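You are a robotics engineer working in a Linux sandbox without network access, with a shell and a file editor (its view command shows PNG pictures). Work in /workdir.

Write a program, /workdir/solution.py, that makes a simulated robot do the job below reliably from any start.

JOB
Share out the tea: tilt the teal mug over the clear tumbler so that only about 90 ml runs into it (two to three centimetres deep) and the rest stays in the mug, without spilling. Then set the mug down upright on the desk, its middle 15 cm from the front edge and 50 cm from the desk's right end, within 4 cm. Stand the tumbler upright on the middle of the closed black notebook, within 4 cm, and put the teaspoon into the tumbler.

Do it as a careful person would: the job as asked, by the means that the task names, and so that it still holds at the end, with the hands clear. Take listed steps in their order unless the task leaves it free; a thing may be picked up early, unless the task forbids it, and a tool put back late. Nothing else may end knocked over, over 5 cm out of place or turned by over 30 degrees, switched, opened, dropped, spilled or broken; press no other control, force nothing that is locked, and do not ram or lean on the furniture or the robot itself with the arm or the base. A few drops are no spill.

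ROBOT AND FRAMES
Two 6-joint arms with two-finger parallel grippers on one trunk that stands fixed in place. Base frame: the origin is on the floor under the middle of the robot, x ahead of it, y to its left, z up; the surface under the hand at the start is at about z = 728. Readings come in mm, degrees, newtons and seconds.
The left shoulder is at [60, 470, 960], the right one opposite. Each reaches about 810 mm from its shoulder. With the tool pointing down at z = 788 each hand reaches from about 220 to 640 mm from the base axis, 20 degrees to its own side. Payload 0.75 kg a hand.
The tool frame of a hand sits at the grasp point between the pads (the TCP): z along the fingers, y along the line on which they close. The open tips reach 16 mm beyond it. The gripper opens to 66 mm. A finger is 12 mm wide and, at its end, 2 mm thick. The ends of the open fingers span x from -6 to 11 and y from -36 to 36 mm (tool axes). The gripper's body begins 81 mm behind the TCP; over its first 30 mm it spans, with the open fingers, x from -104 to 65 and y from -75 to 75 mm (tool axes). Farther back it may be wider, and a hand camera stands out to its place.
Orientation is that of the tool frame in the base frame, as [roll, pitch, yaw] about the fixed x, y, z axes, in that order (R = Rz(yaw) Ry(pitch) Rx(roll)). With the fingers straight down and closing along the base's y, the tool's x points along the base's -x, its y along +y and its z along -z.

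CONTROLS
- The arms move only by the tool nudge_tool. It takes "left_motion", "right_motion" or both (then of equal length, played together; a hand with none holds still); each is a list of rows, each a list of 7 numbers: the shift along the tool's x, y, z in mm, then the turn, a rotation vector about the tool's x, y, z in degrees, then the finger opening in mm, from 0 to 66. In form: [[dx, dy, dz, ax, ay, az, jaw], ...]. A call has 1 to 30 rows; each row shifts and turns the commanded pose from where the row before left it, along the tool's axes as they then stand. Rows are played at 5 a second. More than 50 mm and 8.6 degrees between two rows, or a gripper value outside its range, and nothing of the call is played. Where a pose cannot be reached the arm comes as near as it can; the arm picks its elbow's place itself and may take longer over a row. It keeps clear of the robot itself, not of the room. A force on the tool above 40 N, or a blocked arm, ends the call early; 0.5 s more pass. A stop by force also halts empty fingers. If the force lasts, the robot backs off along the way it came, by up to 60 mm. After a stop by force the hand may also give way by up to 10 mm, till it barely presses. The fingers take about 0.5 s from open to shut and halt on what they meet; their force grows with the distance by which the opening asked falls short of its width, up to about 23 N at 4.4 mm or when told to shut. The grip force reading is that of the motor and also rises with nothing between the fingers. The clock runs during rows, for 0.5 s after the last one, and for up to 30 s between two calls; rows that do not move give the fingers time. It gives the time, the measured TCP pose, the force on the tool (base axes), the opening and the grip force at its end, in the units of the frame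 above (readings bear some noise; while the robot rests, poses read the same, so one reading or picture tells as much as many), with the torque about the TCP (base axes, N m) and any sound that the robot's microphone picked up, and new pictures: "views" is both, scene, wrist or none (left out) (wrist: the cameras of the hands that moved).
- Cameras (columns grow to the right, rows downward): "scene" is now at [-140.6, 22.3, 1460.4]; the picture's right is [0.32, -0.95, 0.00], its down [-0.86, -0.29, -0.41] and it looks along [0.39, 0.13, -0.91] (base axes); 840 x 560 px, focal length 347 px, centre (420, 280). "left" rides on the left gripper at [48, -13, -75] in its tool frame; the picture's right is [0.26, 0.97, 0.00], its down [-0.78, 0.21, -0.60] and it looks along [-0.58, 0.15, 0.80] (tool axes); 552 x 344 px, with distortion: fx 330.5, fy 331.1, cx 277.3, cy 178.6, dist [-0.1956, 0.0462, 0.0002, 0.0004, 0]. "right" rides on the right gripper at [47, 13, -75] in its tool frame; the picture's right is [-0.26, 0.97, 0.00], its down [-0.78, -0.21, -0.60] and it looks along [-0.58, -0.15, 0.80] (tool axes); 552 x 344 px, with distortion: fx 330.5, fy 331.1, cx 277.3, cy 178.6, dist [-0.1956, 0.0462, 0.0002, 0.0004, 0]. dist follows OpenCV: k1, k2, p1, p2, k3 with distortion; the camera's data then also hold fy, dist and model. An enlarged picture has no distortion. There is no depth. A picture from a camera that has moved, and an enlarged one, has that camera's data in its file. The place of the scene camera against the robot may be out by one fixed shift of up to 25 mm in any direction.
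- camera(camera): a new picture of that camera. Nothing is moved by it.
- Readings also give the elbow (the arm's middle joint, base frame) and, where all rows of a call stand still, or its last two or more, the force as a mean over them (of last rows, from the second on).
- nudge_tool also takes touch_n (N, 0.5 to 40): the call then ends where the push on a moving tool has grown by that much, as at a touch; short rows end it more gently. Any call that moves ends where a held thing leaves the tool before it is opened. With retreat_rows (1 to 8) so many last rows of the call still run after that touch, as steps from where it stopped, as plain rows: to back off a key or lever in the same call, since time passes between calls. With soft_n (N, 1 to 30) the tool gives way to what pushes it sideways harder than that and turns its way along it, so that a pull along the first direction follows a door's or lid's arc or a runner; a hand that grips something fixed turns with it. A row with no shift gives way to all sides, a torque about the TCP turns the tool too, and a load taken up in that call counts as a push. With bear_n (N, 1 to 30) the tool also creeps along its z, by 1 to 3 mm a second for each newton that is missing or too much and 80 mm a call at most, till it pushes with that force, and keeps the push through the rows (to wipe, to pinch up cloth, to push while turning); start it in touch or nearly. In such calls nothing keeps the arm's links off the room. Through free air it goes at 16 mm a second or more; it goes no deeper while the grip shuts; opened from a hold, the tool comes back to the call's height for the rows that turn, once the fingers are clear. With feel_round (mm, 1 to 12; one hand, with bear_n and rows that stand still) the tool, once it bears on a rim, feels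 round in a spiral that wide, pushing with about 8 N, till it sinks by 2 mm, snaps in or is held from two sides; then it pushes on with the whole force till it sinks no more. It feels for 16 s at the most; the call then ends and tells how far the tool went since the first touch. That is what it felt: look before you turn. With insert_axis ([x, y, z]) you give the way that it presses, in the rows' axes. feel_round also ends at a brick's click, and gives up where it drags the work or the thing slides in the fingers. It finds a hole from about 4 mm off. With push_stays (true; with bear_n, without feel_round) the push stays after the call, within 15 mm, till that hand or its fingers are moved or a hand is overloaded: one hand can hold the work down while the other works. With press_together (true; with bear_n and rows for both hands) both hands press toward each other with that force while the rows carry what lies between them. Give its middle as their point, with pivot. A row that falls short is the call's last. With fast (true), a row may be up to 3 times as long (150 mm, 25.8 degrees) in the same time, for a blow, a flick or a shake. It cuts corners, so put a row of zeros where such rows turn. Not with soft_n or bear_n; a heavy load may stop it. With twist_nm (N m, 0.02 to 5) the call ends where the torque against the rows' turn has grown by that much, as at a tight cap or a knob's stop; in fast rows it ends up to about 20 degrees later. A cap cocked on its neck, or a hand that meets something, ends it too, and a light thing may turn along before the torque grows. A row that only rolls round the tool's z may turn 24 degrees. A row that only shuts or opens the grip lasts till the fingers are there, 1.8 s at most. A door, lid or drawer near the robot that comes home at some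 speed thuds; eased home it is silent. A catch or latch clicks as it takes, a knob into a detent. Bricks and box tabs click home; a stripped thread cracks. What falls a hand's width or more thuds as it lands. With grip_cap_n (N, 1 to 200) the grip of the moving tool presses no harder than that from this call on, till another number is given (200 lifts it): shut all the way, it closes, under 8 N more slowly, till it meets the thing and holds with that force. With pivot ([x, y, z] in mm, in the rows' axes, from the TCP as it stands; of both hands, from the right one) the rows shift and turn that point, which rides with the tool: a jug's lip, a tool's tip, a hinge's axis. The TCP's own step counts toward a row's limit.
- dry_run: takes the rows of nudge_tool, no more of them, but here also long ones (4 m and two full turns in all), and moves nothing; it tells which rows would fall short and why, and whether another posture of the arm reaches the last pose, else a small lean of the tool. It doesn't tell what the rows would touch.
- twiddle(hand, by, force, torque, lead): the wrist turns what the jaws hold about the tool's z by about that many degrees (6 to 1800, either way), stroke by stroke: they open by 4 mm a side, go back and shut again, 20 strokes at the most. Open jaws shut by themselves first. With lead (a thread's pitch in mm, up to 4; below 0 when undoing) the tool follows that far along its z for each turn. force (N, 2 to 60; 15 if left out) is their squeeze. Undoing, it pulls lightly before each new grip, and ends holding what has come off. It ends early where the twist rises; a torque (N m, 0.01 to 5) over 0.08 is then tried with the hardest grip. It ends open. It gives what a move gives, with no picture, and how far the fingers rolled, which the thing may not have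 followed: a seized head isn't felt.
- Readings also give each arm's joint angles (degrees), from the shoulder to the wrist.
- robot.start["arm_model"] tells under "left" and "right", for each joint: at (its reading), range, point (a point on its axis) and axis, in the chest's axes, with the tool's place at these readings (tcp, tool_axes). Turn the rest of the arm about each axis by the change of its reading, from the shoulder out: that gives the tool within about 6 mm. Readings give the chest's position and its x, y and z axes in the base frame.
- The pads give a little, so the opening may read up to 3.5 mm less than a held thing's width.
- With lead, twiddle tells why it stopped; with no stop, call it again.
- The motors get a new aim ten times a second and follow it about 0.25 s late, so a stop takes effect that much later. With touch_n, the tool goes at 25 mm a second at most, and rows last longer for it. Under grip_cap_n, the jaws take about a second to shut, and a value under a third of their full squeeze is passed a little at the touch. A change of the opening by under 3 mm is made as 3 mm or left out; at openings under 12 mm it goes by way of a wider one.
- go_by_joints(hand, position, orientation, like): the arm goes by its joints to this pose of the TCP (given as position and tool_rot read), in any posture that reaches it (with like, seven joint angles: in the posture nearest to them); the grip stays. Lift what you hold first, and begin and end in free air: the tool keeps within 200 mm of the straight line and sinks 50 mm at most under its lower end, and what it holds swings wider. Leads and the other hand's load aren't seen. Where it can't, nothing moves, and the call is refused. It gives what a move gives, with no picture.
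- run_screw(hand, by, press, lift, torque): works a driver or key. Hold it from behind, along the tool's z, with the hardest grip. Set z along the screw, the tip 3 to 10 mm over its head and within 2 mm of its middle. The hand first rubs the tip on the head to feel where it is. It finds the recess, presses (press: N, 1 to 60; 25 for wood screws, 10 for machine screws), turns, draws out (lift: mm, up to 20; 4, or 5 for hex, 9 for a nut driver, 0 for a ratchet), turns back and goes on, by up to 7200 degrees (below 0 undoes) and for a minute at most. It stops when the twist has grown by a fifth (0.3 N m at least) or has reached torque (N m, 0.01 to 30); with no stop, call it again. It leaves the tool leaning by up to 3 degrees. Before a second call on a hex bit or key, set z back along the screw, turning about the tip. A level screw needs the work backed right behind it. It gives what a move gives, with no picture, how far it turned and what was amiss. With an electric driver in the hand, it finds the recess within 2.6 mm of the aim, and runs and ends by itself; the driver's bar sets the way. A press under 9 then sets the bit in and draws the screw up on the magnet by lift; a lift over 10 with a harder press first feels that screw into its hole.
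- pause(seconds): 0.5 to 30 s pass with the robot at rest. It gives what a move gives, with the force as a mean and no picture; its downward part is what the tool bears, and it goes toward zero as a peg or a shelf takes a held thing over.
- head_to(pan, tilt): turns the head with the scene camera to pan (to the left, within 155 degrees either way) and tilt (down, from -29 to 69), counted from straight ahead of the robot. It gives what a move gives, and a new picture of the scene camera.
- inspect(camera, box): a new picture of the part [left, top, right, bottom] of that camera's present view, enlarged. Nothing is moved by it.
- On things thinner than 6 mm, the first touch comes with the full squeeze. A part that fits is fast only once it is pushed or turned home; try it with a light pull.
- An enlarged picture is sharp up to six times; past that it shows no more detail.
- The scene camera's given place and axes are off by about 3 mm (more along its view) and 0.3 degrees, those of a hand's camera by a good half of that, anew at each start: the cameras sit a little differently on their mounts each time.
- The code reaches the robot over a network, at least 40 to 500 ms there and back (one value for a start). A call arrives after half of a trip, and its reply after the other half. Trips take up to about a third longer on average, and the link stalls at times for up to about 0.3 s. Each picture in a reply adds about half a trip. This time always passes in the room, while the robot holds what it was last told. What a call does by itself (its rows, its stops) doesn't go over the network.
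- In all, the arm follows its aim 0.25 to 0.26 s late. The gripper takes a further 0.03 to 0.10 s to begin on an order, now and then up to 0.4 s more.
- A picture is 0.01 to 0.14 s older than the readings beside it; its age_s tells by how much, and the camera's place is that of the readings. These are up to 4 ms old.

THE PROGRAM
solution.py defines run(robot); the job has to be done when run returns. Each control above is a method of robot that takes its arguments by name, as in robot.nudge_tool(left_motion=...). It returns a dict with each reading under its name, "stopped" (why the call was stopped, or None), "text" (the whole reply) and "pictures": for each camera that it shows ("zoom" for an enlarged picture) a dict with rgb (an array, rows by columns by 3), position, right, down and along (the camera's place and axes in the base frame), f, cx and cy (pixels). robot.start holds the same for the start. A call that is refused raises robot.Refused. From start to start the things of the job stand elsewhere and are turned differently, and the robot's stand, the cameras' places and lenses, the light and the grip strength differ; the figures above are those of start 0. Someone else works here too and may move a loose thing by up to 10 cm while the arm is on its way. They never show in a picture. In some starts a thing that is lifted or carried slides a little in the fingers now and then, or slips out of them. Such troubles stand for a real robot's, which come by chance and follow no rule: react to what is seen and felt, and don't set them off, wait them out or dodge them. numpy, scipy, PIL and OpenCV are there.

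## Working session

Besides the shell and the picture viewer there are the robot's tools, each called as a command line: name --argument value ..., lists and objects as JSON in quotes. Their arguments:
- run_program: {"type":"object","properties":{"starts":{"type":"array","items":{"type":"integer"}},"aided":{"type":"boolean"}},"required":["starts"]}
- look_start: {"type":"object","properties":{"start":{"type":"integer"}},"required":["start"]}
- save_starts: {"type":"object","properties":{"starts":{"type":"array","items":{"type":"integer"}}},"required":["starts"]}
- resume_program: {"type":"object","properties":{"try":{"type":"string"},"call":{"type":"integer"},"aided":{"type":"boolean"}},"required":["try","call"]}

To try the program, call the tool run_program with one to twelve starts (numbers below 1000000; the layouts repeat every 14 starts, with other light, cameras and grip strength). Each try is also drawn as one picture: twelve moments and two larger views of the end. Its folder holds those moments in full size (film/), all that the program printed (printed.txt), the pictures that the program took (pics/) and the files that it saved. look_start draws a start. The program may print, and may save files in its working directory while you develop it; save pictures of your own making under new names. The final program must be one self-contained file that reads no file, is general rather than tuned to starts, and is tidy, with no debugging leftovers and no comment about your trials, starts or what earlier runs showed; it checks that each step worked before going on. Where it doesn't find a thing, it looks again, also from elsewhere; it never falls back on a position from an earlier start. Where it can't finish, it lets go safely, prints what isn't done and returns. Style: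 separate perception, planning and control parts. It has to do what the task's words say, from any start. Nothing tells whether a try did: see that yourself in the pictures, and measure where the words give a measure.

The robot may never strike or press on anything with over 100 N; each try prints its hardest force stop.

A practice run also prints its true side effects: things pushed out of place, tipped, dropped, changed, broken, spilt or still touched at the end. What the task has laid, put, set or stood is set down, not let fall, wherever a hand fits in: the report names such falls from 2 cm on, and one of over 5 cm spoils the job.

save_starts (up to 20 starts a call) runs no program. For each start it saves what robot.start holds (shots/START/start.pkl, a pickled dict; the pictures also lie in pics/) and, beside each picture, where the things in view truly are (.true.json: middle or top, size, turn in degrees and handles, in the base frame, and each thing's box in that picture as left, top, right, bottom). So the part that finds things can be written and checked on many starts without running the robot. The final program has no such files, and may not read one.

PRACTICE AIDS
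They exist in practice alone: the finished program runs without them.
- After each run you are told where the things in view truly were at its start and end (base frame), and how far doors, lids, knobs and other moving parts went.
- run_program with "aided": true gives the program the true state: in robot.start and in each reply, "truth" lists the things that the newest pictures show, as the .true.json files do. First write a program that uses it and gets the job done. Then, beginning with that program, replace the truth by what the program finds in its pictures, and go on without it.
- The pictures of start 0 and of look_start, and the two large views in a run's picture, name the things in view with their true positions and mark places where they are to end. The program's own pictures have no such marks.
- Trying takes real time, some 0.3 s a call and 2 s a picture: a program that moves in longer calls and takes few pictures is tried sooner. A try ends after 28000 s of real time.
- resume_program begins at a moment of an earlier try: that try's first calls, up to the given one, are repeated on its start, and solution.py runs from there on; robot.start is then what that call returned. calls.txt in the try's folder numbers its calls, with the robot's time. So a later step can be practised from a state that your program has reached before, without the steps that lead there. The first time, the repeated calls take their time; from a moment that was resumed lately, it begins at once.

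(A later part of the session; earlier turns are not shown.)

```bash
cd /workdir/dev; cat src/d_plan.py
```

```text
# ======================================================================================
# Planning: the arms' kinematics and free room
# ======================================================================================

SHOULDERS = {"left": np.array([60.0, 470.0, 960.0]), "right": np.array([60.0, -470.0, 960.0])}
UPPER_ARM, FOREARM, WRIST_TO_TCP, ELBOW_SET = 305.9, 300.0, 200.0, 11.3
JOINT_LOW = np.array([-170.0, -100.0, 18.0, -172.0, -102.0, -172.0])
JOINT_HIGH = np.array([170.0, 67.0, 165.0, 172.0, 122.0, 172.0])
STRETCHED = 48.0  # with the elbow straighter than this, the joints' friction alone reads as a force that stops the arm
HAND_BODY = np.array([*product((-104, -60, -20, 20, 65), (-75, -25, 25, 75), (-81, -111)),
                      *product((-45, 45), (-45, 45), (-160, -220))], float)
FINGER = np.array([[0, 0, 16], [12, 0, 16], [5, 50, -20], [0, 110, -10], [-8, 0, -65], [-8, 70, -65]], float)
FINGERS = np.array([*product([0], (-22, 22), (16, -20)), *product((-15, 15), (-40, 40), [-55])], float)
FREE_DEPTH = 420.0  # the monitor and the speakers stand farther from the desk's front edge


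def about_z(degrees):
    c, s = np.cos(np.radians(degrees)), np.sin(np.radians(degrees))
    return np.array([[c, -s, 0], [s, c, 0], [0, 0, 1]])


def about_y(degrees):
    c, s = np.cos(np.radians(degrees)), np.sin(np.radians(degrees))
    return np.array([[c, 0, s], [0, 1, 0], [-s, 0, c]])


def compose(a, b):
    return Pose(a.position + a.axes @ b.position, a.axes @ b.axes)


def invert(pose):
    return Pose(-pose.axes.T @ pose.position, pose.axes.T)


def moved(pose, shift):
    return Pose(pose.position + shift, pose.axes)


def wrist_of(tool):
    return tool.position - WRIST_TO_TCP * tool.axes[:, 2]


def tool_pose(side, joints):
    base = about_z(joints[0])
    upper, fore = base @ about_y(joints[1] + ELBOW_SET), base @ about_y(joints[1] + joints[2])
    axes = fore @ about_z(joints[3]) @ about_y(joints[4]) @ about_z(joints[5])
    return Pose(SHOULDERS[side] + UPPER_ARM * upper[:, 2] + FOREARM * fore[:, 2] + WRIST_TO_TCP * axes[:, 2], axes)


def joints_for(side, tool, near=(0, 0, 0, 0, 90, 0)):
    """The posture for a tool pose that is nearest to another, or None where there is none."""
    wrist = wrist_of(tool) - SHOULDERS[side]
    span = np.linalg.norm(wrist)
    bend = (span ** 2 - UPPER_ARM ** 2 - FOREARM ** 2) / (2 * UPPER_ARM * FOREARM)
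    if abs(bend) >= 1:
        return None
    raised = np.arccos((UPPER_ARM ** 2 + span ** 2 - FOREARM ** 2) / (2 * UPPER_ARM * span))
    arm = [bearing(wrist), np.degrees(np.arccos(wrist[2] / span) - raised) - ELBOW_SET, np.degrees(np.arccos(bend)) + ELBOW_SET]
    m = (about_z(arm[0]) @ about_y(arm[1] + arm[2])).T @ tool.axes
    roll, pitch, spin = np.degrees([np.arctan2(m[1, 2], m[0, 2]), np.arccos(np.clip(m[2, 2], -1, 1)), np.arctan2(m[2, 1], -m[2, 0])])
    joints = min(np.r_[arm, roll, pitch, spin], np.r_[arm, wrap(roll + 180), -pitch, wrap(spin + 180)],
                 key=lambda q: abs(wrap(q[3] - near[3])) + abs(q[4] - near[4]))
    return joints if (joints > JOINT_LOW).all() and (joints < JOINT_HIGH).all() else None


def strain(joints):
    """Grows from 0 as a posture nears a joint's end, the straight wrist or the stretched elbow."""
    room = np.minimum(joints - JOINT_LOW, JOINT_HIGH - joints) / [20, 10, 15, 20, 15, 15]
    stretch = max(STRETCHED + 20 - joints[2], 0) / 20
    return float((np.maximum(1 - np.r_[room, abs(joints[4]) / 25], 0) ** 2).sum() + stretch ** 2)


class Room:
    """What a hand has to keep clear of: the desk, the platform, the desk's back and the vessels."""

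    def __init__(self, front=None, vessels=()):
        self.front = front
        self.posts = [(vessel.rim, MUG_RADIUS) for vessel in vessels]
        self.posts += [(v.rim + (HANDLE_REACH - 16) * heading(v.handle) - 8 * UP, 16.0) for v in vessels if v.handle is not None]

    def distance(self, points):
        """The least distance from these points to anything but the desk's top."""
        x, y, z = points.T
        distances = [np.max([x - PLATFORM_FRONT, np.abs(y) - PLATFORM_SIDE, z - PLATFORM_TOP], 0)]
        distances += [np.maximum(np.hypot(x - top[0], y - top[1]) - radius, z - top[2]) for top, radius in self.posts]
        if self.front is not None:
            distances.append(FREE_DEPTH + (points - self.front.point) @ heading(self.front.outward))
        return float(np.min(distances))

    def clearance(self, tool, fingers=True):
        body = tool.position + HAND_BODY @ tool.axes.T
        tips = tool.position + FINGERS @ tool.axes.T
        return min(self.distance(np.vstack([body, tips]) if fingers else body), body[:, 2].min() - DESK - NOTEBOOK_THICKNESS)

    def crowding(self, tool, fingers=True):
        """Grows from 0 as the hand comes near something; endless where it would touch."""
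        clearance = self.clearance(tool, fingers)
        return np.inf if clearance < 2 else max(1 - clearance / 35, 0) ** 2


def track(side, tools, joints):
    """The postures that follow these tool poses on from a posture, or None."""
    path = [joints]
    for tool in tools:
        joints = joints_for(side, tool, joints)
        if joints is None or np.abs(joints - path[-1]).max() > 40:
            return None
        path.append(joints)


def straight(side, joints, target):
    start = tool_pose(side, joints)
    shift, twist = target.position - start.position, turn_vector(target.axes @ start.axes.T)
    return track(side, (Pose(start.position + t * shift, turn(t * twist) @ start.axes) for t in np.linspace(0, 1, 13)[1:]), joints)


def swing(side, joints, target, room):
    """A way from posture to posture for the empty hand, arched as high as it needs to be."""
    t = np.linspace(0, 1, 25)[:, None]
    paths = [joints + t * (target - joints) - arch * np.sin(np.pi * t) * [0, 1, 0, 0, 0, 0] for arch in (0, 6, 12, 20)]
    clearances = [min(room.clearance(tool_pose(side, q)) for q in path[1:-1]) for path in paths]
    return paths[int(np.argmax(np.minimum(clearances, 35)))]


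def carry(side, joints, grip, target):
    """A way on which a held thing turns about the vertical and tilts as little and as late as it can."""
    start = compose(tool_pose(side, joints), invert(grip))
    first, last = bearing(start.axes[:, 0]), bearing(target.axes[:, 0])
    leaning = about_z(-first) @ start.axes
    tilting = turn_vector(about_z(-last) @ target.axes @ leaning.T)
    spin = wrap(last - first)
    lateness = (2, 1, 0.6) if tilt_of(target.axes[:, 2]) > tilt_of(start.axes[:, 2]) else (0.6, 1, 2)
    for angle, power in product((spin, spin - np.copysign(360, spin)), lateness):
        poses = (Pose(start.position + t * (target.position - start.position),
                      about_z(first + t * angle) @ turn(t ** power * tilting) @ leaning) for t in np.linspace(0, 1, 31)[1:])
        path = track(side, (compose(pose, grip) for pose in poses), joints)
        if path is not None and max(map(strain, path)) < max(strain(path[0]), strain(path[-1])) + 0.5:
            return path
    return None


def cheapest(options):
    """The feasible ones of (cost, choice) pairs, the cheapest first."""
    return sorted((option for option in options if np.isfinite(option[0])), key=lambda option: option[0])


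def posture_cost(side, tool, room, rise, fingers=True):
    """How awkward it is to come down to a tool pose from a rise above it."""
    high, low = joints_for(side, moved(tool, rise * UP)), joints_for(side, tool)
    if high is None or low is None or np.abs(high - low).max() > 60:
        return np.inf
    return max(strain(high), strain(low)) + room.crowding(tool, fingers)


# ======================================================================================
# Planning: grips, the pour and the places
# ======================================================================================
# A vessel's frame lies at the middle of its rim, with z along its axis and x toward the
# fingers. The spoon's frame lies under its middle, with x toward the bowl. A grip is the
# tool's pose in the frame of what it holds.

Grasp = namedtuple("Grasp", "side frame grip")
DEEPEST_BITE, HOVER, CARRY_GAP = 46.0, 85.0, 30.0
SPOON_BITE = -35.0
MUG_RISE, TUMBLER_RISE, SPOON_RISE = TUMBLER_HEIGHT + CARRY_GAP, 50.0, 110.0


def upright(position, facing):
    return Pose(np.asarray(position, float), about_z(facing))


def lifted(grasp, rise):
    """The posture with the thing grasped and raised."""
    return joints_for(grasp.side, moved(compose(grasp.frame, grasp.grip), rise * UP))


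def dry_bite(depth, bore, volume):
    """How deep the finger tips go into a vessel and stay out of its tea."""
    return min(depth - 1000 * volume / (np.pi * bore ** 2) - 7, DEEPEST_BITE)


def rim_grip(bite, lean, flip):
    """One finger inside the wall and one outside, the hand leaning along the rim, the wedge of the pad centred."""
    axes = about_z(90 * flip - 180) @ about_y(180 + lean)
    depth = bite - max(abs(lean) - FINGER_TAPER, 0) / 2
    edges = np.r_[0, depth * np.tan(np.radians([lean - FINGER_TAPER, lean + FINGER_TAPER]))]
    tip = np.array([MUG_RADIUS - 2, flip * (edges.min() + edges.max()) / 2, -depth])
    return Pose(tip - axes @ [FINGER_MIDDLE, 0, FINGER_TIP], axes)


def grip_of(vessel, tool):
    """The grip with which a tool at this pose holds this vessel."""
    closing = tool.axes[:, 1] * np.sign(tool.axes[:, 1] @ (tool.position - vessel.rim))
    across = unit(np.cross(vessel.axis, closing))
    return compose(invert(Pose(vessel.rim, np.stack([np.cross(across, vessel.axis), across, vessel.axis], 1))), tool)


def rim_grasps(vessel, bite, room, rise):
    """The ways to take a vessel by its rim, the easiest first."""
    facings = np.arange(0, 360, 15) if vessel.handle is None else vessel.handle + np.array([-110, -90, -70, 70, 90, 110])
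    options = []
    for side, flip, lean, facing in product(SHOULDERS, (1, -1), (0, -10, 10, -18, 18, -26, 26), facings):
        grasp = Grasp(side, upright(vessel.rim, facing), rim_grip(bite, lean, flip))
        in_view = flip == (1 if side == "right" else -1)
        cost = posture_cost(side, compose(grasp.frame, grasp.grip), room, rise)
        options.append((cost + (lean / (40 if lean > 0 else 30)) ** 2 + 0.05 * (not in_view), grasp))
    return cheapest(options)


def set_down_way(side, joints, grip, spots, room, rise):
    """Cost, frame and way for standing a held vessel at one of some frames, coming from a rise above."""
    start = bearing(compose(tool_pose(side, joints), invert(grip)).axes[:, 0])
    options = cheapest((cost + posture_cost(side, compose(frame, grip), room, rise)
                        + 0.1 * abs(wrap(bearing(frame.axes[:, 0]) - start)) / 90, frame) for cost, frame in spots)
    for cost, frame in options[:6]:
        way = carry(side, joints, grip, moved(frame, rise * UP))
        if way is not None and straight(side, way[-1], compose(frame, grip)) is not None:
            return cost, frame, way
    return None


def mug_spots(goal, handle_offset, room):
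    """Frames that put the mug, handle included, on its goal or as near to it as there is room."""
    spots = []
    for facing, shift in product(np.arange(0, 360, 20), [np.zeros(3), *(d * heading(a) for d in (20, 60) for a in range(0, 360, 45))]):
        handle = heading(facing + handle_offset)
        rim = at_height(goal, DESK + MUG_HEIGHT) - (HANDLE_REACH - MUG_RADIUS) / 4 * handle + shift
        outline = np.vstack([circle(rim, UP, MUG_RADIUS, 12)[0], rim + HANDLE_REACH * handle]) - 50 * UP
        free = room.distance(outline)
        if free > 10:
            spots.append((np.linalg.norm(shift) / 20 + max(1 - free / 50, 0), upright(rim, facing)))
    return sorted(spots, key=lambda spot: spot[0])[:40]


def tumbler_spots(notebook):
    """Frames that put the tumbler on the notebook's middle, or nearer to a hand that cannot reach so far."""
    middle = notebook.centre + TUMBLER_HEIGHT * UP
    places = [(0.0, middle)] + [(cost, middle + shift * heading(bearing(shoulder - middle)))
                                for cost, shift in ((0.4, 15), (1.5, 38)) for shoulder in SHOULDERS.values()]
    return [(cost, upright(place, facing)) for cost, place in places for facing in range(0, 360, 15)]


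def transfer_grasps(vessel, bite, spots, room, rise):
    """The grasps with which one hand takes a vessel to one of some frames, the best first."""
    places, plans = {}, []
    for cost, grasp in rim_grasps(vessel, bite, room, rise):
        kind = (grasp.side, grasp.grip.axes.round(2).tobytes())
        if kind not in places:
            places[kind] = min((extra + posture_cost(grasp.side, compose(frame, grasp.grip), room, rise) for extra, frame in spots), default=np.inf)
        plans.append((cost + places[kind], grasp))
    return [grasp for _, grasp in cheapest(plans)[:10] if set_down_way(grasp.side, lifted(grasp, rise), grasp.grip, spots, room, rise)]


def mug_holds(tilt):
    """How much tea stays in the mug at a tilt."""
    x = (np.arange(100) + 0.5) / 50 * MUG_BORE - MUG_BORE
    depth = np.maximum(MUG_DEPTH - (MUG_BORE - x) * np.tan(np.radians(tilt)), 0)
    return float((2 * np.sqrt(MUG_BORE ** 2 - x ** 2) * depth).mean() * 2 * MUG_BORE / 1000)


def tilt_holding(volume):
    tilts = np.arange(89.0, 9.0, -1.0)
    return float(np.interp(volume, [mug_holds(tilt) for tilt in tilts], tilts))


def pour_frame(tumbler, facing, tilt, rise=0.0):
    """The mug's frame with its lip over the tumbler and its side just clear of the glass."""
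    height = max(35 / np.tan(np.radians(tilt)) + 13, 24) + rise
    axes = about_z(facing) @ about_y(-tilt)
    return Pose(tumbler.rim + 4 * heading(facing) + height * UP + MUG_RADIUS * axes[:, 0], axes)


def ready_frame(tumbler, facing, tilt):
    """Like pour_frame, but with all of the mug above the glass."""
    frame = pour_frame(tumbler, facing, tilt)
    lowest = frame.position - MUG_RADIUS * frame.axes[:, 0] - MUG_HEIGHT * frame.axes[:, 2]
    return moved(frame, (tumbler.rim[2] + CARRY_GAP - lowest[2]) * UP)


def pour_tilts(start, end):
    """The tilt row by row: briskly past the first drops, a short hold, and quickly back."""
    forth = np.linspace(start, end, int(np.ceil((end - start) / 2.3)) + 1)[1:]
    return np.r_[forth, [end] * 5, np.linspace(end, start - 4, 7)[1:]]


def pour_way(side, joints, grip, tumbler, tilt, room, eye):
    """The side from which the held mug best pours, seen side-on from the eye, and the way there."""
    sight = bearing(tumbler.rim - eye)
    options = []
    for facing in np.arange(0, 360, 10):
        frames = [ready_frame(tumbler, facing, tilt), *(pour_frame(tumbler, facing, t) for t in np.linspace(tilt + 8, 92, 12))]
        tools = [compose(frame, grip) for frame in frames]
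        first = joints_for(side, tools[0])
        path = None if first is None else track(side, tools, first)
        if path is not None:
            hurry = np.abs(np.diff(path[2:], axis=0)).max() / 20
            cost = max(map(strain, path)) + max(map(room.crowding, tools)) + hurry + np.cos(np.radians(facing - sight)) ** 2
            options.append((cost, (facing, frames[0], first)))
    for cost, (facing, frame, first) in cheapest(options)[:4]:
        way = carry(side, joints, grip, frame)
        if way is not None and np.abs(way[-1] - first).max() < 1:
            return cost, facing, way
    return None


def pour_grasps(mug, bite, tumbler, goal, tilt, room, eye):
    """The grasps with which one hand takes the mug, pours from it and reaches its goal, the best first."""
    options = []
    for cost, grasp in [option for option in rim_grasps(mug, bite, room, MUG_RISE) if gap(goal, SHOULDERS[option[1].side]) < 620][:36]:
        way = pour_way(grasp.side, lifted(grasp, MUG_RISE), grasp.grip, tumbler, tilt, room, eye)
        if way:
            options.append((cost + way[0], grasp))
    return [grasp for _, grasp in cheapest(options)]


def spoon_grip(lean):
    """The finger tips on the desk at either edge of the handle, pointing toward the bowl by a lean."""
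    axes = about_y(180 - lean)
    corner = 12 * max(np.sin(np.radians(lean)), 0)
    return Pose(np.array([SPOON_BITE, 0, corner]) - FINGER_TIP * axes[:, 2], axes)


def spoon_frame(tumbler, facing, slope):
    """The spoon's frame where it stands in the tumbler, its bowl's tip just above the floor."""
    axes = about_z(facing) @ about_y(slope)
    tip = tumbler.rim + (TUMBLER_FLOOR + 3 - TUMBLER_HEIGHT) * UP + 0.55 * (90 - slope) * heading(facing)
    return Pose(tip - axes @ [SPOON_LENGTH / 2, 0, 8], axes)


def spoon_entry(tumbler, facing, slope):
    """The spoon's frame with the bowl's tip above the middle of the tumbler."""
    axes = spoon_frame(tumbler, facing, slope).axes
    return Pose(tumbler.rim + CARRY_GAP * UP - axes @ [SPOON_LENGTH / 2 - 8, 0, 8], axes)


def spoon_way(side, joints, grip, tumbler, room, eye):
    """Cost, facing, slope and way for bringing the held spoon over the tumbler, in sight of the eye."""
    sight = bearing(tumbler.rim - eye)
    options = []
    for facing, slope in product(np.arange(0, 360, 15), (60, 68, 76)):
        high, low = (compose(frame(tumbler, facing, slope), grip) for frame in (spoon_entry, spoon_frame))
        first = joints_for(side, high)
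        path = None if first is None else straight(side, first, low)
        if path is not None:
            hiding = 3 * max(-np.cos(np.radians(facing - sight)), 0)
            options.append((max(map(strain, path)) + room.crowding(low, False) + hiding + (76 - slope) / 80, (facing, slope)))
    for cost, (facing, slope) in cheapest(options)[:12]:
        way = carry(side, joints, grip, spoon_entry(tumbler, facing, slope))
        if way is not None and straight(side, way[-1], compose(spoon_frame(tumbler, facing, slope), grip)) is not None:
            return cost, facing, slope, way
    return None


def spoon_grasps(spoon, tumbler, room, eye):
    """The grasps with which one hand takes the spoon and stands it in the tumbler, the best first."""
    grasps, options = [], []
    for side, lean, askew in product(SHOULDERS, (20, 10, 0, -10, -20, -30), (0, -7, 7, -14, 14)):
        grasp = Grasp(side, upright(spoon.centre, spoon.yaw + askew), spoon_grip(lean))
        cost = posture_cost(side, compose(grasp.frame, grasp.grip), room, SPOON_RISE)
        grasps.append((cost + abs(10 - lean) / 100 + (askew / 14) ** 2, grasp))
    for cost, grasp in cheapest(grasps)[:12]:
        way = spoon_way(grasp.side, lifted(grasp, SPOON_RISE), grasp.grip, tumbler, room, eye)
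        if way:
            options.append((cost + way[0], grasp))
    return [grasp for _, grasp in cheapest(options)]


def looking_tool(side, camera, facing, room):
    """A posture with the fingers down and the hand's camera near a place, looking about this way."""
    tools = (Pose(camera - 75 * UP + 48 * heading(facing + askew), about_z(facing + askew) @ about_y(180)) for askew in (0, -20, 20, -40, 40))
    postures = (joints_for(side, tool) for tool in tools if room.clearance(tool) > 20)
    return next((joints for joints in postures if joints is not None and strain(joints) < 0.5), None)
```

```bash
cd /workdir/dev; cat src/e_arm.py
```

```text
# ======================================================================================
# Control: arms and head
# ======================================================================================

class Mishap(Exception):
    """A step went wrong in a way that a fresh look and a new try may mend."""


class Stall(Mishap):
    """The stretched arm was stopped by the friction of its own joints."""


def required(value, complaint):
    if value is None:
        raise Mishap(complaint)
    return value


class Arm:
    """Moves one arm through postures, making up for the sag and the friction of its joints."""

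    FRICTION = np.array([0.15, 1.0, 0.4, 0.2, 0.15, 0.15])
    MIRROR = {"left": np.array([-1, 1, 1, -1, 1, -1]), "right": np.ones(6)}
    MOST_ROWS = 30

    def __init__(self, robot, side):
        self.robot, self.side = robot, side
        self._read(robot.start)
        self._rebase()
        self.sag = np.zeros(6)
        self.opening = float(np.clip(self.width, 0, 66))

    def _read(self, reply):
        self.joints = np.delete(reply[f"{self.side}_joint angles"], 2) * self.MIRROR[self.side]
        self.tool = Pose(np.array(reply[f"{self.side}_position"], float),
                         Rotation.from_euler("xyz", reply[f"{self.side}_tool_rot"], degrees=True).as_matrix())
        self.width = reply[f"{self.side}_width"]

    def _rebase(self):
        self.wanted, self.command, self.slack = self.joints, self.joints, np.zeros(6)

    def follow(self, postures, pressing=False):
        """Plays one posture per row. Unless the hand is pressing on something, its sag is learned."""
        rows, last = [], tool_pose(self.side, self.command)
        wanted, slack, command = self.wanted, self.slack, self.command
        for posture in postures:
            slack = np.clip(slack + (posture - wanted) / 0.15, -1, 1)
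            wanted, command = posture, posture + self.sag + self.FRICTION * slack
            command[2] = max(command[2], ELBOW_SET + 5)
            pose = tool_pose(self.side, command)
            step = compose(invert(last), pose)
            rows.append([*step.position.tolist(), *turn_vector(step.axes).tolist(), self.opening])
            last = pose
        try:
            reply = self.robot.nudge_tool(**{f"{self.side}_motion": rows})
        except self.robot.Refused as refusal:
            raise Mishap(f"the {self.side} arm refused a move: {refusal}") from refusal
        self._read(reply)
        self.wanted, self.slack, self.command = wanted, slack, command
        if reply["stopped"]:
            self._rebase()
            stalled = "force" in reply["stopped"] and self.joints[2] < STRETCHED + 7
            raise (Stall if stalled else Mishap)(f"the {self.side} arm was {reply['stopped'].split(';')[0]}")
        if not pressing:
            self.sag = np.clip(command - self.joints - self.FRICTION * slack, -5, 5)
            self.wanted = self.joints

    def _glide(self, path, pace):
        tools = [tool_pose(self.side, joints) for joints in path]
        steps = [max(np.linalg.norm(b.position - a.position) / pace, np.linalg.norm(turn_vector(b.axes @ a.axes.T)) / 5.5,
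                     np.abs(change).max() / 8, 1e-6) for a, b, change in zip(tools, tools[1:], np.diff(path, axis=0))]
        progress = np.r_[0, np.cumsum(steps)]
        calls = int(np.ceil(1.5 * progress[-1] / (self.MOST_ROWS - 2)))
        t = np.linspace(0, 1, int(1.5 * progress[-1] / calls) + 2)[1:]
        for call in range(calls):
            marks = (call + np.r_[t * t * (3 - 2 * t), 1]) * progress[-1] / calls
            self.follow(np.stack([np.interp(marks, progress, angles) for angles in path.T], 1))

    def move(self, path, pace=30.0):
        """Goes along a path of postures, easing in and out, at most pace millimetres a row."""
        for _ in range(5):
            try:
                return self._glide(path, pace)
            except Stall:
                passed = min(np.linalg.norm(path - self.joints, axis=1).argmin() + 1, len(path) - 1)
                path = np.vstack([self.joints, path[passed:]])
        raise Mishap(f"the {self.side} arm cannot get on")

    def go(self, posture, room):
        self.move(swing(self.side, self.joints, required(posture, "a place is out of reach"), room), pace=32)

    def reach(self, tool, pace=15.0, within=3.0):
        """Goes straight to a tool pose and makes good what is left of the way."""
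        for _ in range(3):
            if np.linalg.norm(tool.position - self.tool.position) < within and \
                    np.linalg.norm(turn_vector(tool.axes @ self.tool.axes.T)) < 1.5:
                break
            self.move(required(straight(self.side, self.joints, tool), "a place is out of reach"), pace)

    def rise(self, height, pace=15.0):
        """Goes straight up as much of a height as the arm can."""
        paths = (straight(self.side, self.joints, moved(self.tool, share * height * UP)) for share in (1, 0.7, 0.4))
        self.move(required(next((path for path in paths if path is not None), None), "the arm cannot rise"), pace)

    def touch_down(self, most, lag=5.0):
        """Lowers the hand in small steps until it falls behind its aim, then lets it rest on what it has met."""
        start = tool_pose(self.side, self.joints)
        for depth in np.arange(3.0, most + 7, 3.0):
            posture = required(joints_for(self.side, moved(start, -depth * UP), self.joints), "a place is out of reach")
            self.follow([(self.wanted + posture) / 2, posture], pressing=True)
            if self.tool.position[2] - (start.position[2] - depth) > lag:
                self.wanted, self.slack = self.joints, -0.5 * self.slack
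                self.follow([self.wanted] * 2, pressing=True)
                return
        raise Mishap("the hand met nothing where it should have")

    def set_fingers(self, opening, pressing=False):
        self.opening = opening
        self.follow([self.wanted] * 3, pressing)

    def look(self):
        """A picture from the hand's camera, with the fingers blocked out."""
        view = View(self.robot.camera(camera=self.side)["pictures"][self.side])
        for sign in (-1, 1):
            finger = (FINGER + [0, self.width / 2, 0]) * [1, sign, 1]
            view.blocked |= view.silhouette(self.tool.position + finger @ self.tool.axes.T)
        return view


class Head:
    """The scene camera, with its place corrected by the platform that it sees."""

    def __init__(self, robot):
        self.robot = robot
        self.shift = self.whole = self.position = self.offset = None

    def turn(self, pan=0.0, tilt=66.0):
        picture = self.robot.head_to(pan=pan, tilt=tilt)["pictures"]["scene"]
        if self.shift is None:
            self.shift = required(camera_shift(View(picture)), "the platform's edges are not to be seen")
        shift = camera_shift(View(picture), self.shift, (20, 20, 0.5))
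        self.whole = View(picture, self.shift if shift is None else shift)
        self.position = self.whole.position
        self.offset = self.position - picture["position"]
        return self.whole

    def zoom(self, place, span=0.0):
        """An enlarged picture of a place, at least a span wide."""
        size = np.array([self.whole.width, self.whole.height])
        half = np.array([3, 2]) * np.clip(round(span * self.whole.scale(place) / 6), 24, size[1] // 4)
        centre = np.clip(self.whole.project(place).round(), half, size - half)
        box = [int(edge) for edge in (*(centre - half), *(centre + half))]
        return View(self.robot.inspect(camera="scene", box=box)["pictures"]["zoom"], self.offset)
```

```bash
cd /workdir/dev; cat src/f_job.py
```

```text
# ======================================================================================
# Control: the job
# ======================================================================================

# What a hand holds: how it was taken, how it now sits in the fingers, how it looks to the
# hand's camera if it is a vessel, and how far the arm's readings put it from where the head saw it.
Load = namedtuple("Load", "arm grasp grip looks drift")
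Looks = namedtuple("Looks", "standing held")
MUG, TUMBLER = Looks(white_rim, held_mug), Looks(glass_rim, held_tumbler)
PARKED = np.array([12.0, -23.0, 115.0, 0.0, 88.0, 0.0])
SEARCH_PLACES = np.array([[400, -170, DESK], [430, 270, DESK], [300, -520, DESK], [620, 50, DESK]])
SEARCH_AREA = (460, 620)
FRONT_BEVEL, END_BEVEL = 13.0, 7.0  # how far the desk's edges reach beyond where its top is seen to end
WIDE_OPEN, RIM_OPENING, SPOON_OPENING = 66.0, 40.0, 32.0
MOST_MISHAPS, MOST_SLIDE = 14, 14.0
CLINGING = 4.5  # tea above the lip that a short pour leaves in the mug


class Job:
    def __init__(self, robot):
        self.arms = {side: Arm(robot, side) for side in SHOULDERS}
        self.head = Head(robot)
        self.front = self.goal = self.mug = self.tumbler = self.notebook = self.load = None
        self.in_mug, self.in_tumbler = None, 0.0
        self.spoon = self.without_spoon = None
        self.tries = Counter()

    # ---- looking

    def room(self, without=None):
        return Room(self.front, [v for v in (self.mug, self.tumbler) if v is not None and v is not without])

    def views(self, places, by_head):
        """Pictures of these places: from the head, then from a hand if the hands are free."""
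        for place in places if by_head else ():
            yield self.head.zoom(place, 700), place
        for place in places if self.load is None else ():
            arm = min(self.arms.values(), key=lambda arm: gap(place, SHOULDERS[arm.side]))
            facing = bearing(place - SHOULDERS[arm.side])
            posture = looking_tool(arm.side, at_height(place - 170 * heading(facing), DESK + 360), facing, self.room())
            if posture is not None:
                arm.opening = WIDE_OPEN
                arm.go(posture, self.room())
                view = arm.look()
                arm.go(PARKED, self.room())
                yield view, place

    def seek(self, name, finder, first=None, by_head=True):
        places = [*([] if first is None else [at_height(first, DESK)]), *SEARCH_PLACES]
        finds = (finder(*sight) for sight in self.views(places, by_head))
        return required(next(filter(None, finds), None), f"the {name} is not to be found")

    def locate_mug(self):
        def finder(view, _):
            for place in teal_blobs(view, DESK + 45)[:3]:
                mug = find_mug(self.head.zoom(at_height(place, DESK + 50)), place)
                if mug:
                    return mug

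        self.mug = self.seek("mug", finder, self.mug and self.mug.rim)

    def locate_tumbler(self):
        def finder(view, place):
            tumbler = find_tumbler(view, place, SEARCH_AREA)
            return tumbler and self.see_tumbler(tumbler.rim)

        last = self.tumbler and self.tumbler.rim
        self.tumbler = (self.tumbler and self.see_tumbler(last)) or self.see_tumbler_on_notebook() or self.seek("tumbler", finder, last)

    def see_tumbler(self, near, least=0.45):
        """The tumbler if it stands near a place, on the desk or on the notebook."""
        if self.notebook and gap(near, self.notebook.centre) < 70:
            return self.see_tumbler_on_notebook()
        return find_tumbler(self.head.zoom(near - 25 * UP), near, (70, 70), least)

    def see_tumbler_on_notebook(self):
        return self.notebook and find_tumbler_on(self.head.zoom(self.notebook.centre + 50 * UP), self.notebook)

    def locate_notebook(self):
        self.notebook = self.seek("notebook", lambda view, place: find_notebook(view, place, SEARCH_AREA),
                                  self.notebook.centre if self.notebook else SEARCH_PLACES[:2].mean(0))

    def locate_spoon(self):
        """Where a hand has just seen the teaspoon, or else a fresh search; every third one leaves the head out."""
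        seen, self.spoon = self.spoon, None
        self.tries["search"] += seen is None
        return seen or self.seek("teaspoon", lambda view, place: find_spoon(view, place, SEARCH_AREA), SEARCH_PLACES[1],
                                 by_head=self.tries["search"] % 3 > 0)

    def locate_goal(self):
        """The mug's goal, from the desk's right end (by the head) and its front edge (by a hand)."""
        self.locate_mug()
        along = wood_grain(self.head.zoom(self.mug.rim, 700), self.mug.rim)
        stretch = self.mug.rim + 600 * heading(along) + 150 * heading(along + 90)
        ends = (find_edge(self.head.turn(pan, 52), self.mug.rim, stretch, (1000, 700), along, 60) for pan in (-45, -25, -60))
        end = next(filter(None, ends), None)
        self.head.turn()
        end = required(end, "the desk's right end is not to be found")
        front = required(next(filter(None, self.front_edges(end.outward - 90)), None), "the desk's front edge is not to be found")
        self.front = Edge(front.point + FRONT_BEVEL * heading(front.outward), end.outward - 90)
        normals = heading(np.array([self.front.outward, end.outward]))
        offsets = [self.front.point @ normals[0] - MUG_FROM_FRONT, end.point @ normals[1] + END_BEVEL - MUG_FROM_END]
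        self.goal = at_height(np.linalg.solve(normals[:, :2], offsets), DESK)

    def front_edges(self, outward):
        """What the right hand sees of the front edge, with the mug as its landmark, from place after place."""
        arm = self.arms["right"]
        for back, height in ((70, 300), (40, 340), (100, 270)):
            posture = looking_tool(arm.side, at_height(self.mug.rim - back * heading(outward), DESK + height), outward, self.room())
            if posture is None:
                continue
            arm.go(posture, self.room())
            view = arm.look()
            mug = find_mug(self.head.zoom(self.mug.rim - 45 * UP), self.mug.rim)
            seen = mug and find_rim(view, mug, white_rim, 30)
            if seen:
                aim_by_landmark(view, wrist_of(arm.tool), seen.rim, mug.rim)
                yield find_edge(view, mug.rim, mug.rim + 200 * heading(outward), (400, 400), outward, 0)

    # ---- taking and leaving things

    def park(self):
        for arm in self.arms.values():
            if np.abs(arm.joints - PARKED).max() > 5:
                if arm.tool.position[2] < DESK + 170:
                    arm.rise(DESK + 190 - arm.tool.position[2])
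                arm.go(PARKED, self.room())

    def choose(self, thing, grasps):
        """The best grasp; after every two tries at a thing, the next one."""
        if not grasps:
            raise Mishap(f"no hand can move the {thing} as it needs to")
        self.tries[thing] += 1
        return grasps[(self.tries[thing] - 1) // 2 % len(grasps)]

    def take_vessel(self, vessel, grasp, looks, rise):
        """Comes down over the rim under the hand's camera, grips the wall and lifts."""
        arm = self.arms[grasp.side]
        tool = compose(grasp.frame, grasp.grip)
        bite = FINGER_TIP - grasp.grip.position[2]
        arm.opening = RIM_OPENING
        arm.go(joints_for(arm.side, moved(tool, HOVER * UP)), self.room())
        seen = vessel
        for height, reach in ((bite + 8, 20), (bite - 24, 10), (0, 0)):
            seen = find_rim(arm.look(), seen, looks.standing, reach)
            if seen is None or np.linalg.norm(seen.rim - vessel.rim) > 35:
                raise Mishap("the rim is not where it was")
            arm.reach(moved(tool, seen.rim - vessel.rim + height * UP), pace=10)
        if arm.tool.position[2] > (tool.position + seen.rim - vessel.rim)[2] + 6:
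            raise Mishap("the fingers do not get down over the rim")
        arm.set_fingers(0.0)
        if not 1.0 < arm.width < 12:
            raise Mishap(f"the fingers closed to {arm.width:.0f} mm on the rim")
        self.load = Load(arm, grasp, grasp.grip, looks, seen.rim - vessel.rim)
        arm.reach(moved(arm.tool, rise * UP), pace=9, within=12)
        self.check_load()
        self.check_bite(self.load.grip)

    def take_spoon(self, spoon, grasp):
        """Comes down over the handle under the hand's camera, feels for the desk, grips and lifts."""
        arm = self.arms[grasp.side]
        askew = bearing(grasp.frame.axes[:, 0]) - spoon.yaw
        arm.opening = WIDE_OPEN
        arm.go(joints_for(arm.side, compose(compose(grasp.frame, grasp.grip), Pose(np.array([25.0, 0, -70]), np.eye(3)))), self.room())
        seen = spoon
        for height, opening in ((30, 50.0), (11, SPOON_OPENING)):
            view, last = arm.look(), seen
            seen = find_spoon(view, last.centre, (60, 60), last.yaw + np.arange(-12, 13, 3))
            if seen is None:
                self.spoon = find_spoon(view, last.centre, (240, 240))
                raise Mishap("the teaspoon is not where it was")
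            arm.opening = opening
            arm.reach(moved(compose(upright(seen.centre, seen.yaw + askew), grasp.grip), height * UP), pace=10)
        arm.touch_down(25, lag=3.2)
        arm.set_fingers(0.0, pressing=True)
        if not 2.0 < arm.width < 14:
            raise Mishap(f"the fingers closed to {arm.width:.0f} mm on the teaspoon")
        self.load = Load(arm, grasp, grasp.grip, None, seen.centre - spoon.centre)
        arm.rise(SPOON_RISE)
        self.check_load()

    def see_grip(self):
        """How the held vessel sits in the fingers now."""
        arm = self.load.arm
        frame = compose(arm.tool, invert(self.load.grasp.grip))
        seen = find_held_rim(arm.look(), Vessel(frame.position, frame.axes[:, 2]), arm.tool, self.load.looks.held)
        return grip_of(seen, arm.tool) if seen else self.load.grip

    def check_load(self):
        """Makes sure that the thing is still held, and notes how a vessel sits in the fingers."""
        if self.load.arm.width < 1.0:
            raise Mishap("what the hand held has slipped out")
        if self.load.looks:
            self.load = self.load._replace(grip=self.see_grip())

    def sight_mug(self):
        """Corrects the held mug's grip and drift by what the head sees; tells whether it saw the mug."""
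        arm, frame = self.load.arm, self.held_frame()
        guess = Vessel(frame.position - self.load.drift, frame.axes[:, 2])
        view = self.head.zoom(guess.rim - 45 * guess.axis)
        view.block_black()
        seen = find_held_mug(view, guess)
        if seen is None:
            return False
        twist = turn_onto(guess.axis, seen.axis)
        pivot = (wrist_of(arm.tool) + arm.tool.position) / 2
        frame = Pose(pivot + twist @ (frame.position - pivot), twist @ frame.axes)
        self.load = self.load._replace(grip=compose(invert(frame), arm.tool), drift=frame.position - seen.rim)
        return True

    def held_frame(self):
        """The load's frame by the arm's readings."""
        return compose(self.load.arm.tool, invert(self.load.grip))

    def tool_for(self, frame):
        """The tool pose that brings the load to a frame."""
        return moved(compose(frame, self.load.grip), self.load.drift)

    def stand(self, frame):
        """Lowers the load from above a frame until it bears, lets go and rises."""
        self.load.arm.reach(moved(self.tool_for(frame), 15 * UP), pace=10, within=4)
        self.lower(45)

    def lower(self, most):
        arm = self.load.arm
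        arm.touch_down(most)
        arm.set_fingers(RIM_OPENING if self.load.looks else SPOON_OPENING)
        self.load = None
        arm.rise(HOVER)

    def stand_mug(self, place):
        arm, room = self.load.arm, self.room(self.mug)
        handle_offset = self.mug.handle - bearing(self.load.grasp.frame.axes[:, 0])
        spots = mug_spots(place, handle_offset, room)
        _, frame, way = required(set_down_way(arm.side, arm.joints, self.load.grip, spots, room, MUG_RISE), "the mug's place is out of reach")
        arm.move(way, pace=22)
        self.check_load()
        arm.reach(moved(self.tool_for(frame), 45 * UP), within=8)
        self.check_load()
        self.sight_mug()
        self.stand(frame)
        self.mug = Vessel(frame.position, UP, bearing(frame.axes[:, 0]) + handle_offset)

    def put_back(self):
        """Returns what a hand holds to where it was taken from."""
        self.check_load()
        arm, origin = self.load.arm, self.load.grasp.frame
        place = self.held_frame().position - self.load.drift
        if gap(place, origin.position) > 25:
            with suppress(Mishap):
                arm.rise(max(origin.position[2] + SPOON_RISE - place[2], 30))
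            if self.load.looks is MUG:
                return self.stand_mug(origin.position)
            arm.move(required(carry(arm.side, arm.joints, self.load.grip, moved(origin, SPOON_RISE * UP)), "there is no way back"), pace=20)
            self.check_load()
        self.stand(origin)

    def recover(self):
        """Leaves the hands empty, open and out of the way."""
        if self.load and self.load.arm.width >= 1.0:
            self.put_back()
        self.load = None
        for arm in self.arms.values():
            if arm.opening < SPOON_OPENING:
                arm.set_fingers(SPOON_OPENING)
        self.park()

    def give_up(self):
        """Ends with empty hands: what cannot be put back is lowered where it is."""
        with suppress(Mishap):
            self.recover()
        if self.load:
            with suppress(Mishap):
                self.lower(250)

    # ---- the steps

    def survey(self):
        self.head.turn()
        self.locate_goal()

    def share_tea(self):
        """Pours the tumbler's share and stands the mug on its goal."""
        self.locate_mug()
        self.locate_tumbler()
        if not self.in_tumbler:
            self.in_mug = required(tea_in_mug(self.head.zoom(self.mug.rim - 45 * UP), self.mug), "the tea in the mug is not to be seen")
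        grasps = pour_grasps(self.mug, self.mug_bite(), self.tumbler, self.goal, self.ready_tilt(), self.room(self.mug), self.head.position)
        self.take_vessel(self.mug, self.choose("mug", grasps), MUG, MUG_RISE)
        for _ in range(3):
            if not self.tea_is_shared():
                self.pour()
        self.stand_mug(self.goal)

    def mug_bite(self):
        return dry_bite(MUG_DEPTH, MUG_BORE, self.in_mug)

    def ready_tilt(self):
        return min(tilt_holding(self.in_mug) - 20, 45)

    def pour(self):
        """Brings the mug's lip over the tumbler, tilts it as far as the rest allows, and measures the share."""
        arm, total = self.load.arm, self.in_mug + self.in_tumbler
        ready, start = self.ready_tilt(), tilt_holding(self.in_mug) - 9
        facing = self.bring_mug_over(ready)
        for rise in (15, 0, 0, 0, 0):
            if not self.sight_mug() or np.linalg.norm(self.load.drift) > 32:
                raise Mishap("the mug is not to be seen where the hand should have it")
            target = moved(self.tool_for(pour_frame(self.tumbler, facing, start)), rise * UP)
            if not rise and np.linalg.norm(target.position - arm.tool.position) < 3:
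                break
            arm.reach(target, pace=8, within=2)
        self.check_tumbler()
        self.check_bite(self.see_grip())
        end = min(tilt_holding(total - SHARE - CLINGING), 88)
        tools = [self.tool_for(pour_frame(self.tumbler, facing, tilt)) for tilt in pour_tilts(start, end)]
        postures = required(track(arm.side, tools, arm.joints), "there is no way to pour")[1:]
        self.in_mug, self.in_tumbler = total - SHARE, SHARE
        with suppress(Stall):
            arm.follow(postures)
        arm.reach(self.tool_for(ready_frame(self.tumbler, facing, ready)), pace=10, within=10)
        self.check_load()
        self.in_tumbler = tea_in_tumbler(self.head.zoom(self.tumbler.rim - 25 * UP), self.tumbler) or SHARE
        self.in_mug = total - self.in_tumbler
        print(f"The tumbler holds {self.in_tumbler:.0f} ml.")

    def bring_mug_over(self, tilt):
        """Carries the mug over the tumbler, following it if it is moved; gives the side that it pours from."""
        arm = self.load.arm
        for _ in range(3):
            tumbler = self.tumbler
            _, facing, way = required(pour_way(arm.side, arm.joints, self.load.grip, tumbler, tilt, self.room(self.mug), self.head.position),
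                                      "there is no way to pour")
            arm.move(way, pace=22)
            self.check_load()
            self.check_bite(self.load.grip)
            self.locate_tumbler()
            if gap(self.tumbler.rim, tumbler.rim) < 15:
                return facing
        raise Mishap("the tumbler does not stay in its place")

    def move_mug(self):
        room = self.room(self.mug)
        grasps = transfer_grasps(self.mug, self.mug_bite(), mug_spots(self.goal, 90, room), room, MUG_RISE)
        self.take_vessel(self.mug, self.choose("mug", grasps), MUG, MUG_RISE)
        self.stand_mug(self.goal)

    def move_tumbler(self):
        room = self.room(self.tumbler)
        bite = dry_bite(TUMBLER_HEIGHT - TUMBLER_FLOOR, TUMBLER_BORE, self.in_tumbler)
        grasps = transfer_grasps(self.tumbler, bite, tumbler_spots(self.notebook), room, TUMBLER_RISE)
        self.take_vessel(self.tumbler, self.choose("tumbler", grasps), TUMBLER, TUMBLER_RISE + NOTEBOOK_THICKNESS)
        arm = self.load.arm
        for _ in range(3):
            notebook = self.notebook
            _, frame, way = required(set_down_way(arm.side, arm.joints, self.load.grip, tumbler_spots(notebook), room, TUMBLER_RISE),
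                                     "the notebook is out of reach")
            arm.move(way, pace=20)
            self.check_load()
            self.locate_notebook()
            if gap(self.notebook.centre, notebook.centre) < 15:
                break
        self.stand(frame)
        self.tumbler = Vessel(frame.position)

    def put_spoon(self):
        spoon, tumbler, room = self.locate_spoon(), self.tumbler, self.room()
        before = self.head.zoom(tumbler.rim)
        self.take_spoon(spoon, self.choose("teaspoon", spoon_grasps(spoon, tumbler, room, self.head.position)))
        arm = self.load.arm
        _, facing, slope, way = required(spoon_way(arm.side, arm.joints, self.load.grip, tumbler, room, self.head.position),
                                         "the tumbler is out of reach")
        arm.move(way, pace=25)
        self.check_load()
        self.check_tumbler()
        shift = required(find_held_spoon(self.head.zoom(tumbler.rim), before, self.held_frame()), "the teaspoon is not to be seen in the hand")
        for frame in (spoon_entry, spoon_frame):
            arm.reach(moved(compose(frame(tumbler, facing, slope), self.load.grip), -shift), pace=8)
        arm.set_fingers(SPOON_OPENING)
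        self.load, self.without_spoon = None, (before, tumbler)
        arm.reach(moved(arm.tool, 20 * UP - 50 * arm.tool.axes[:, 2]), within=10)

    # ---- checks

    def check_bite(self, grip):
        if grip.position[2] > self.load.grasp.grip.position[2] + MOST_SLIDE:
            raise Mishap("the rim has slid too far in the fingers")

    def check_tumbler(self):
        """Makes sure that the tumbler, partly hidden by what hangs over it, is still in its place."""
        seen = self.see_tumbler(self.tumbler.rim, least=0.3)
        if seen is None or gap(seen.rim, self.tumbler.rim) > 8:
            raise Mishap("the tumbler is not where it was")

    def tea_is_shared(self):
        return self.in_tumbler > SHARE - 14

    def mug_is_placed(self):
        """Whether the mug is on its goal, or as near as the tumbler lets it come."""
        self.locate_mug()
        self.locate_tumbler()
        middle = self.mug.rim + (HANDLE_REACH - MUG_RADIUS) / 4 * heading(self.mug.handle)
        return gap(middle, self.goal) < (20 if gap(self.tumbler.rim, self.goal) > 130 else 90)

    def tumbler_is_placed(self):
        self.locate_notebook()
        return gap(self.tumbler.rim, self.notebook.centre) < 26

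    def spoon_is_placed(self):
        return self.without_spoon and spoon_shows_in(self.head.zoom(self.tumbler.rim), self.tumbler, *self.without_spoon)


def run(robot):
    job = Job(robot)
    steps = [("finding the mug's place", lambda: job.goal is not None, job.survey),
             ("sharing the tea", job.tea_is_shared, job.share_tea),
             ("setting down the mug", job.mug_is_placed, job.move_mug),
             ("standing the tumbler on the notebook", job.tumbler_is_placed, job.move_tumbler),
             ("putting the teaspoon into the tumbler", job.spoon_is_placed, job.put_spoon)]
    reached = 0
    for _ in range(len(steps) + MOST_MISHAPS):
        try:
            job.recover()
            for reached, (_, is_done, step) in enumerate(steps):
                if not is_done():
                    step()
                    break
            else:
                print("The job is done.")
                return
        except Mishap as mishap:
            print(f"While {steps[reached][0]}: {mishap}.")
    job.give_up()
    print("Not done:", ", ".join(name for name, _, _ in steps[reached:]))
```

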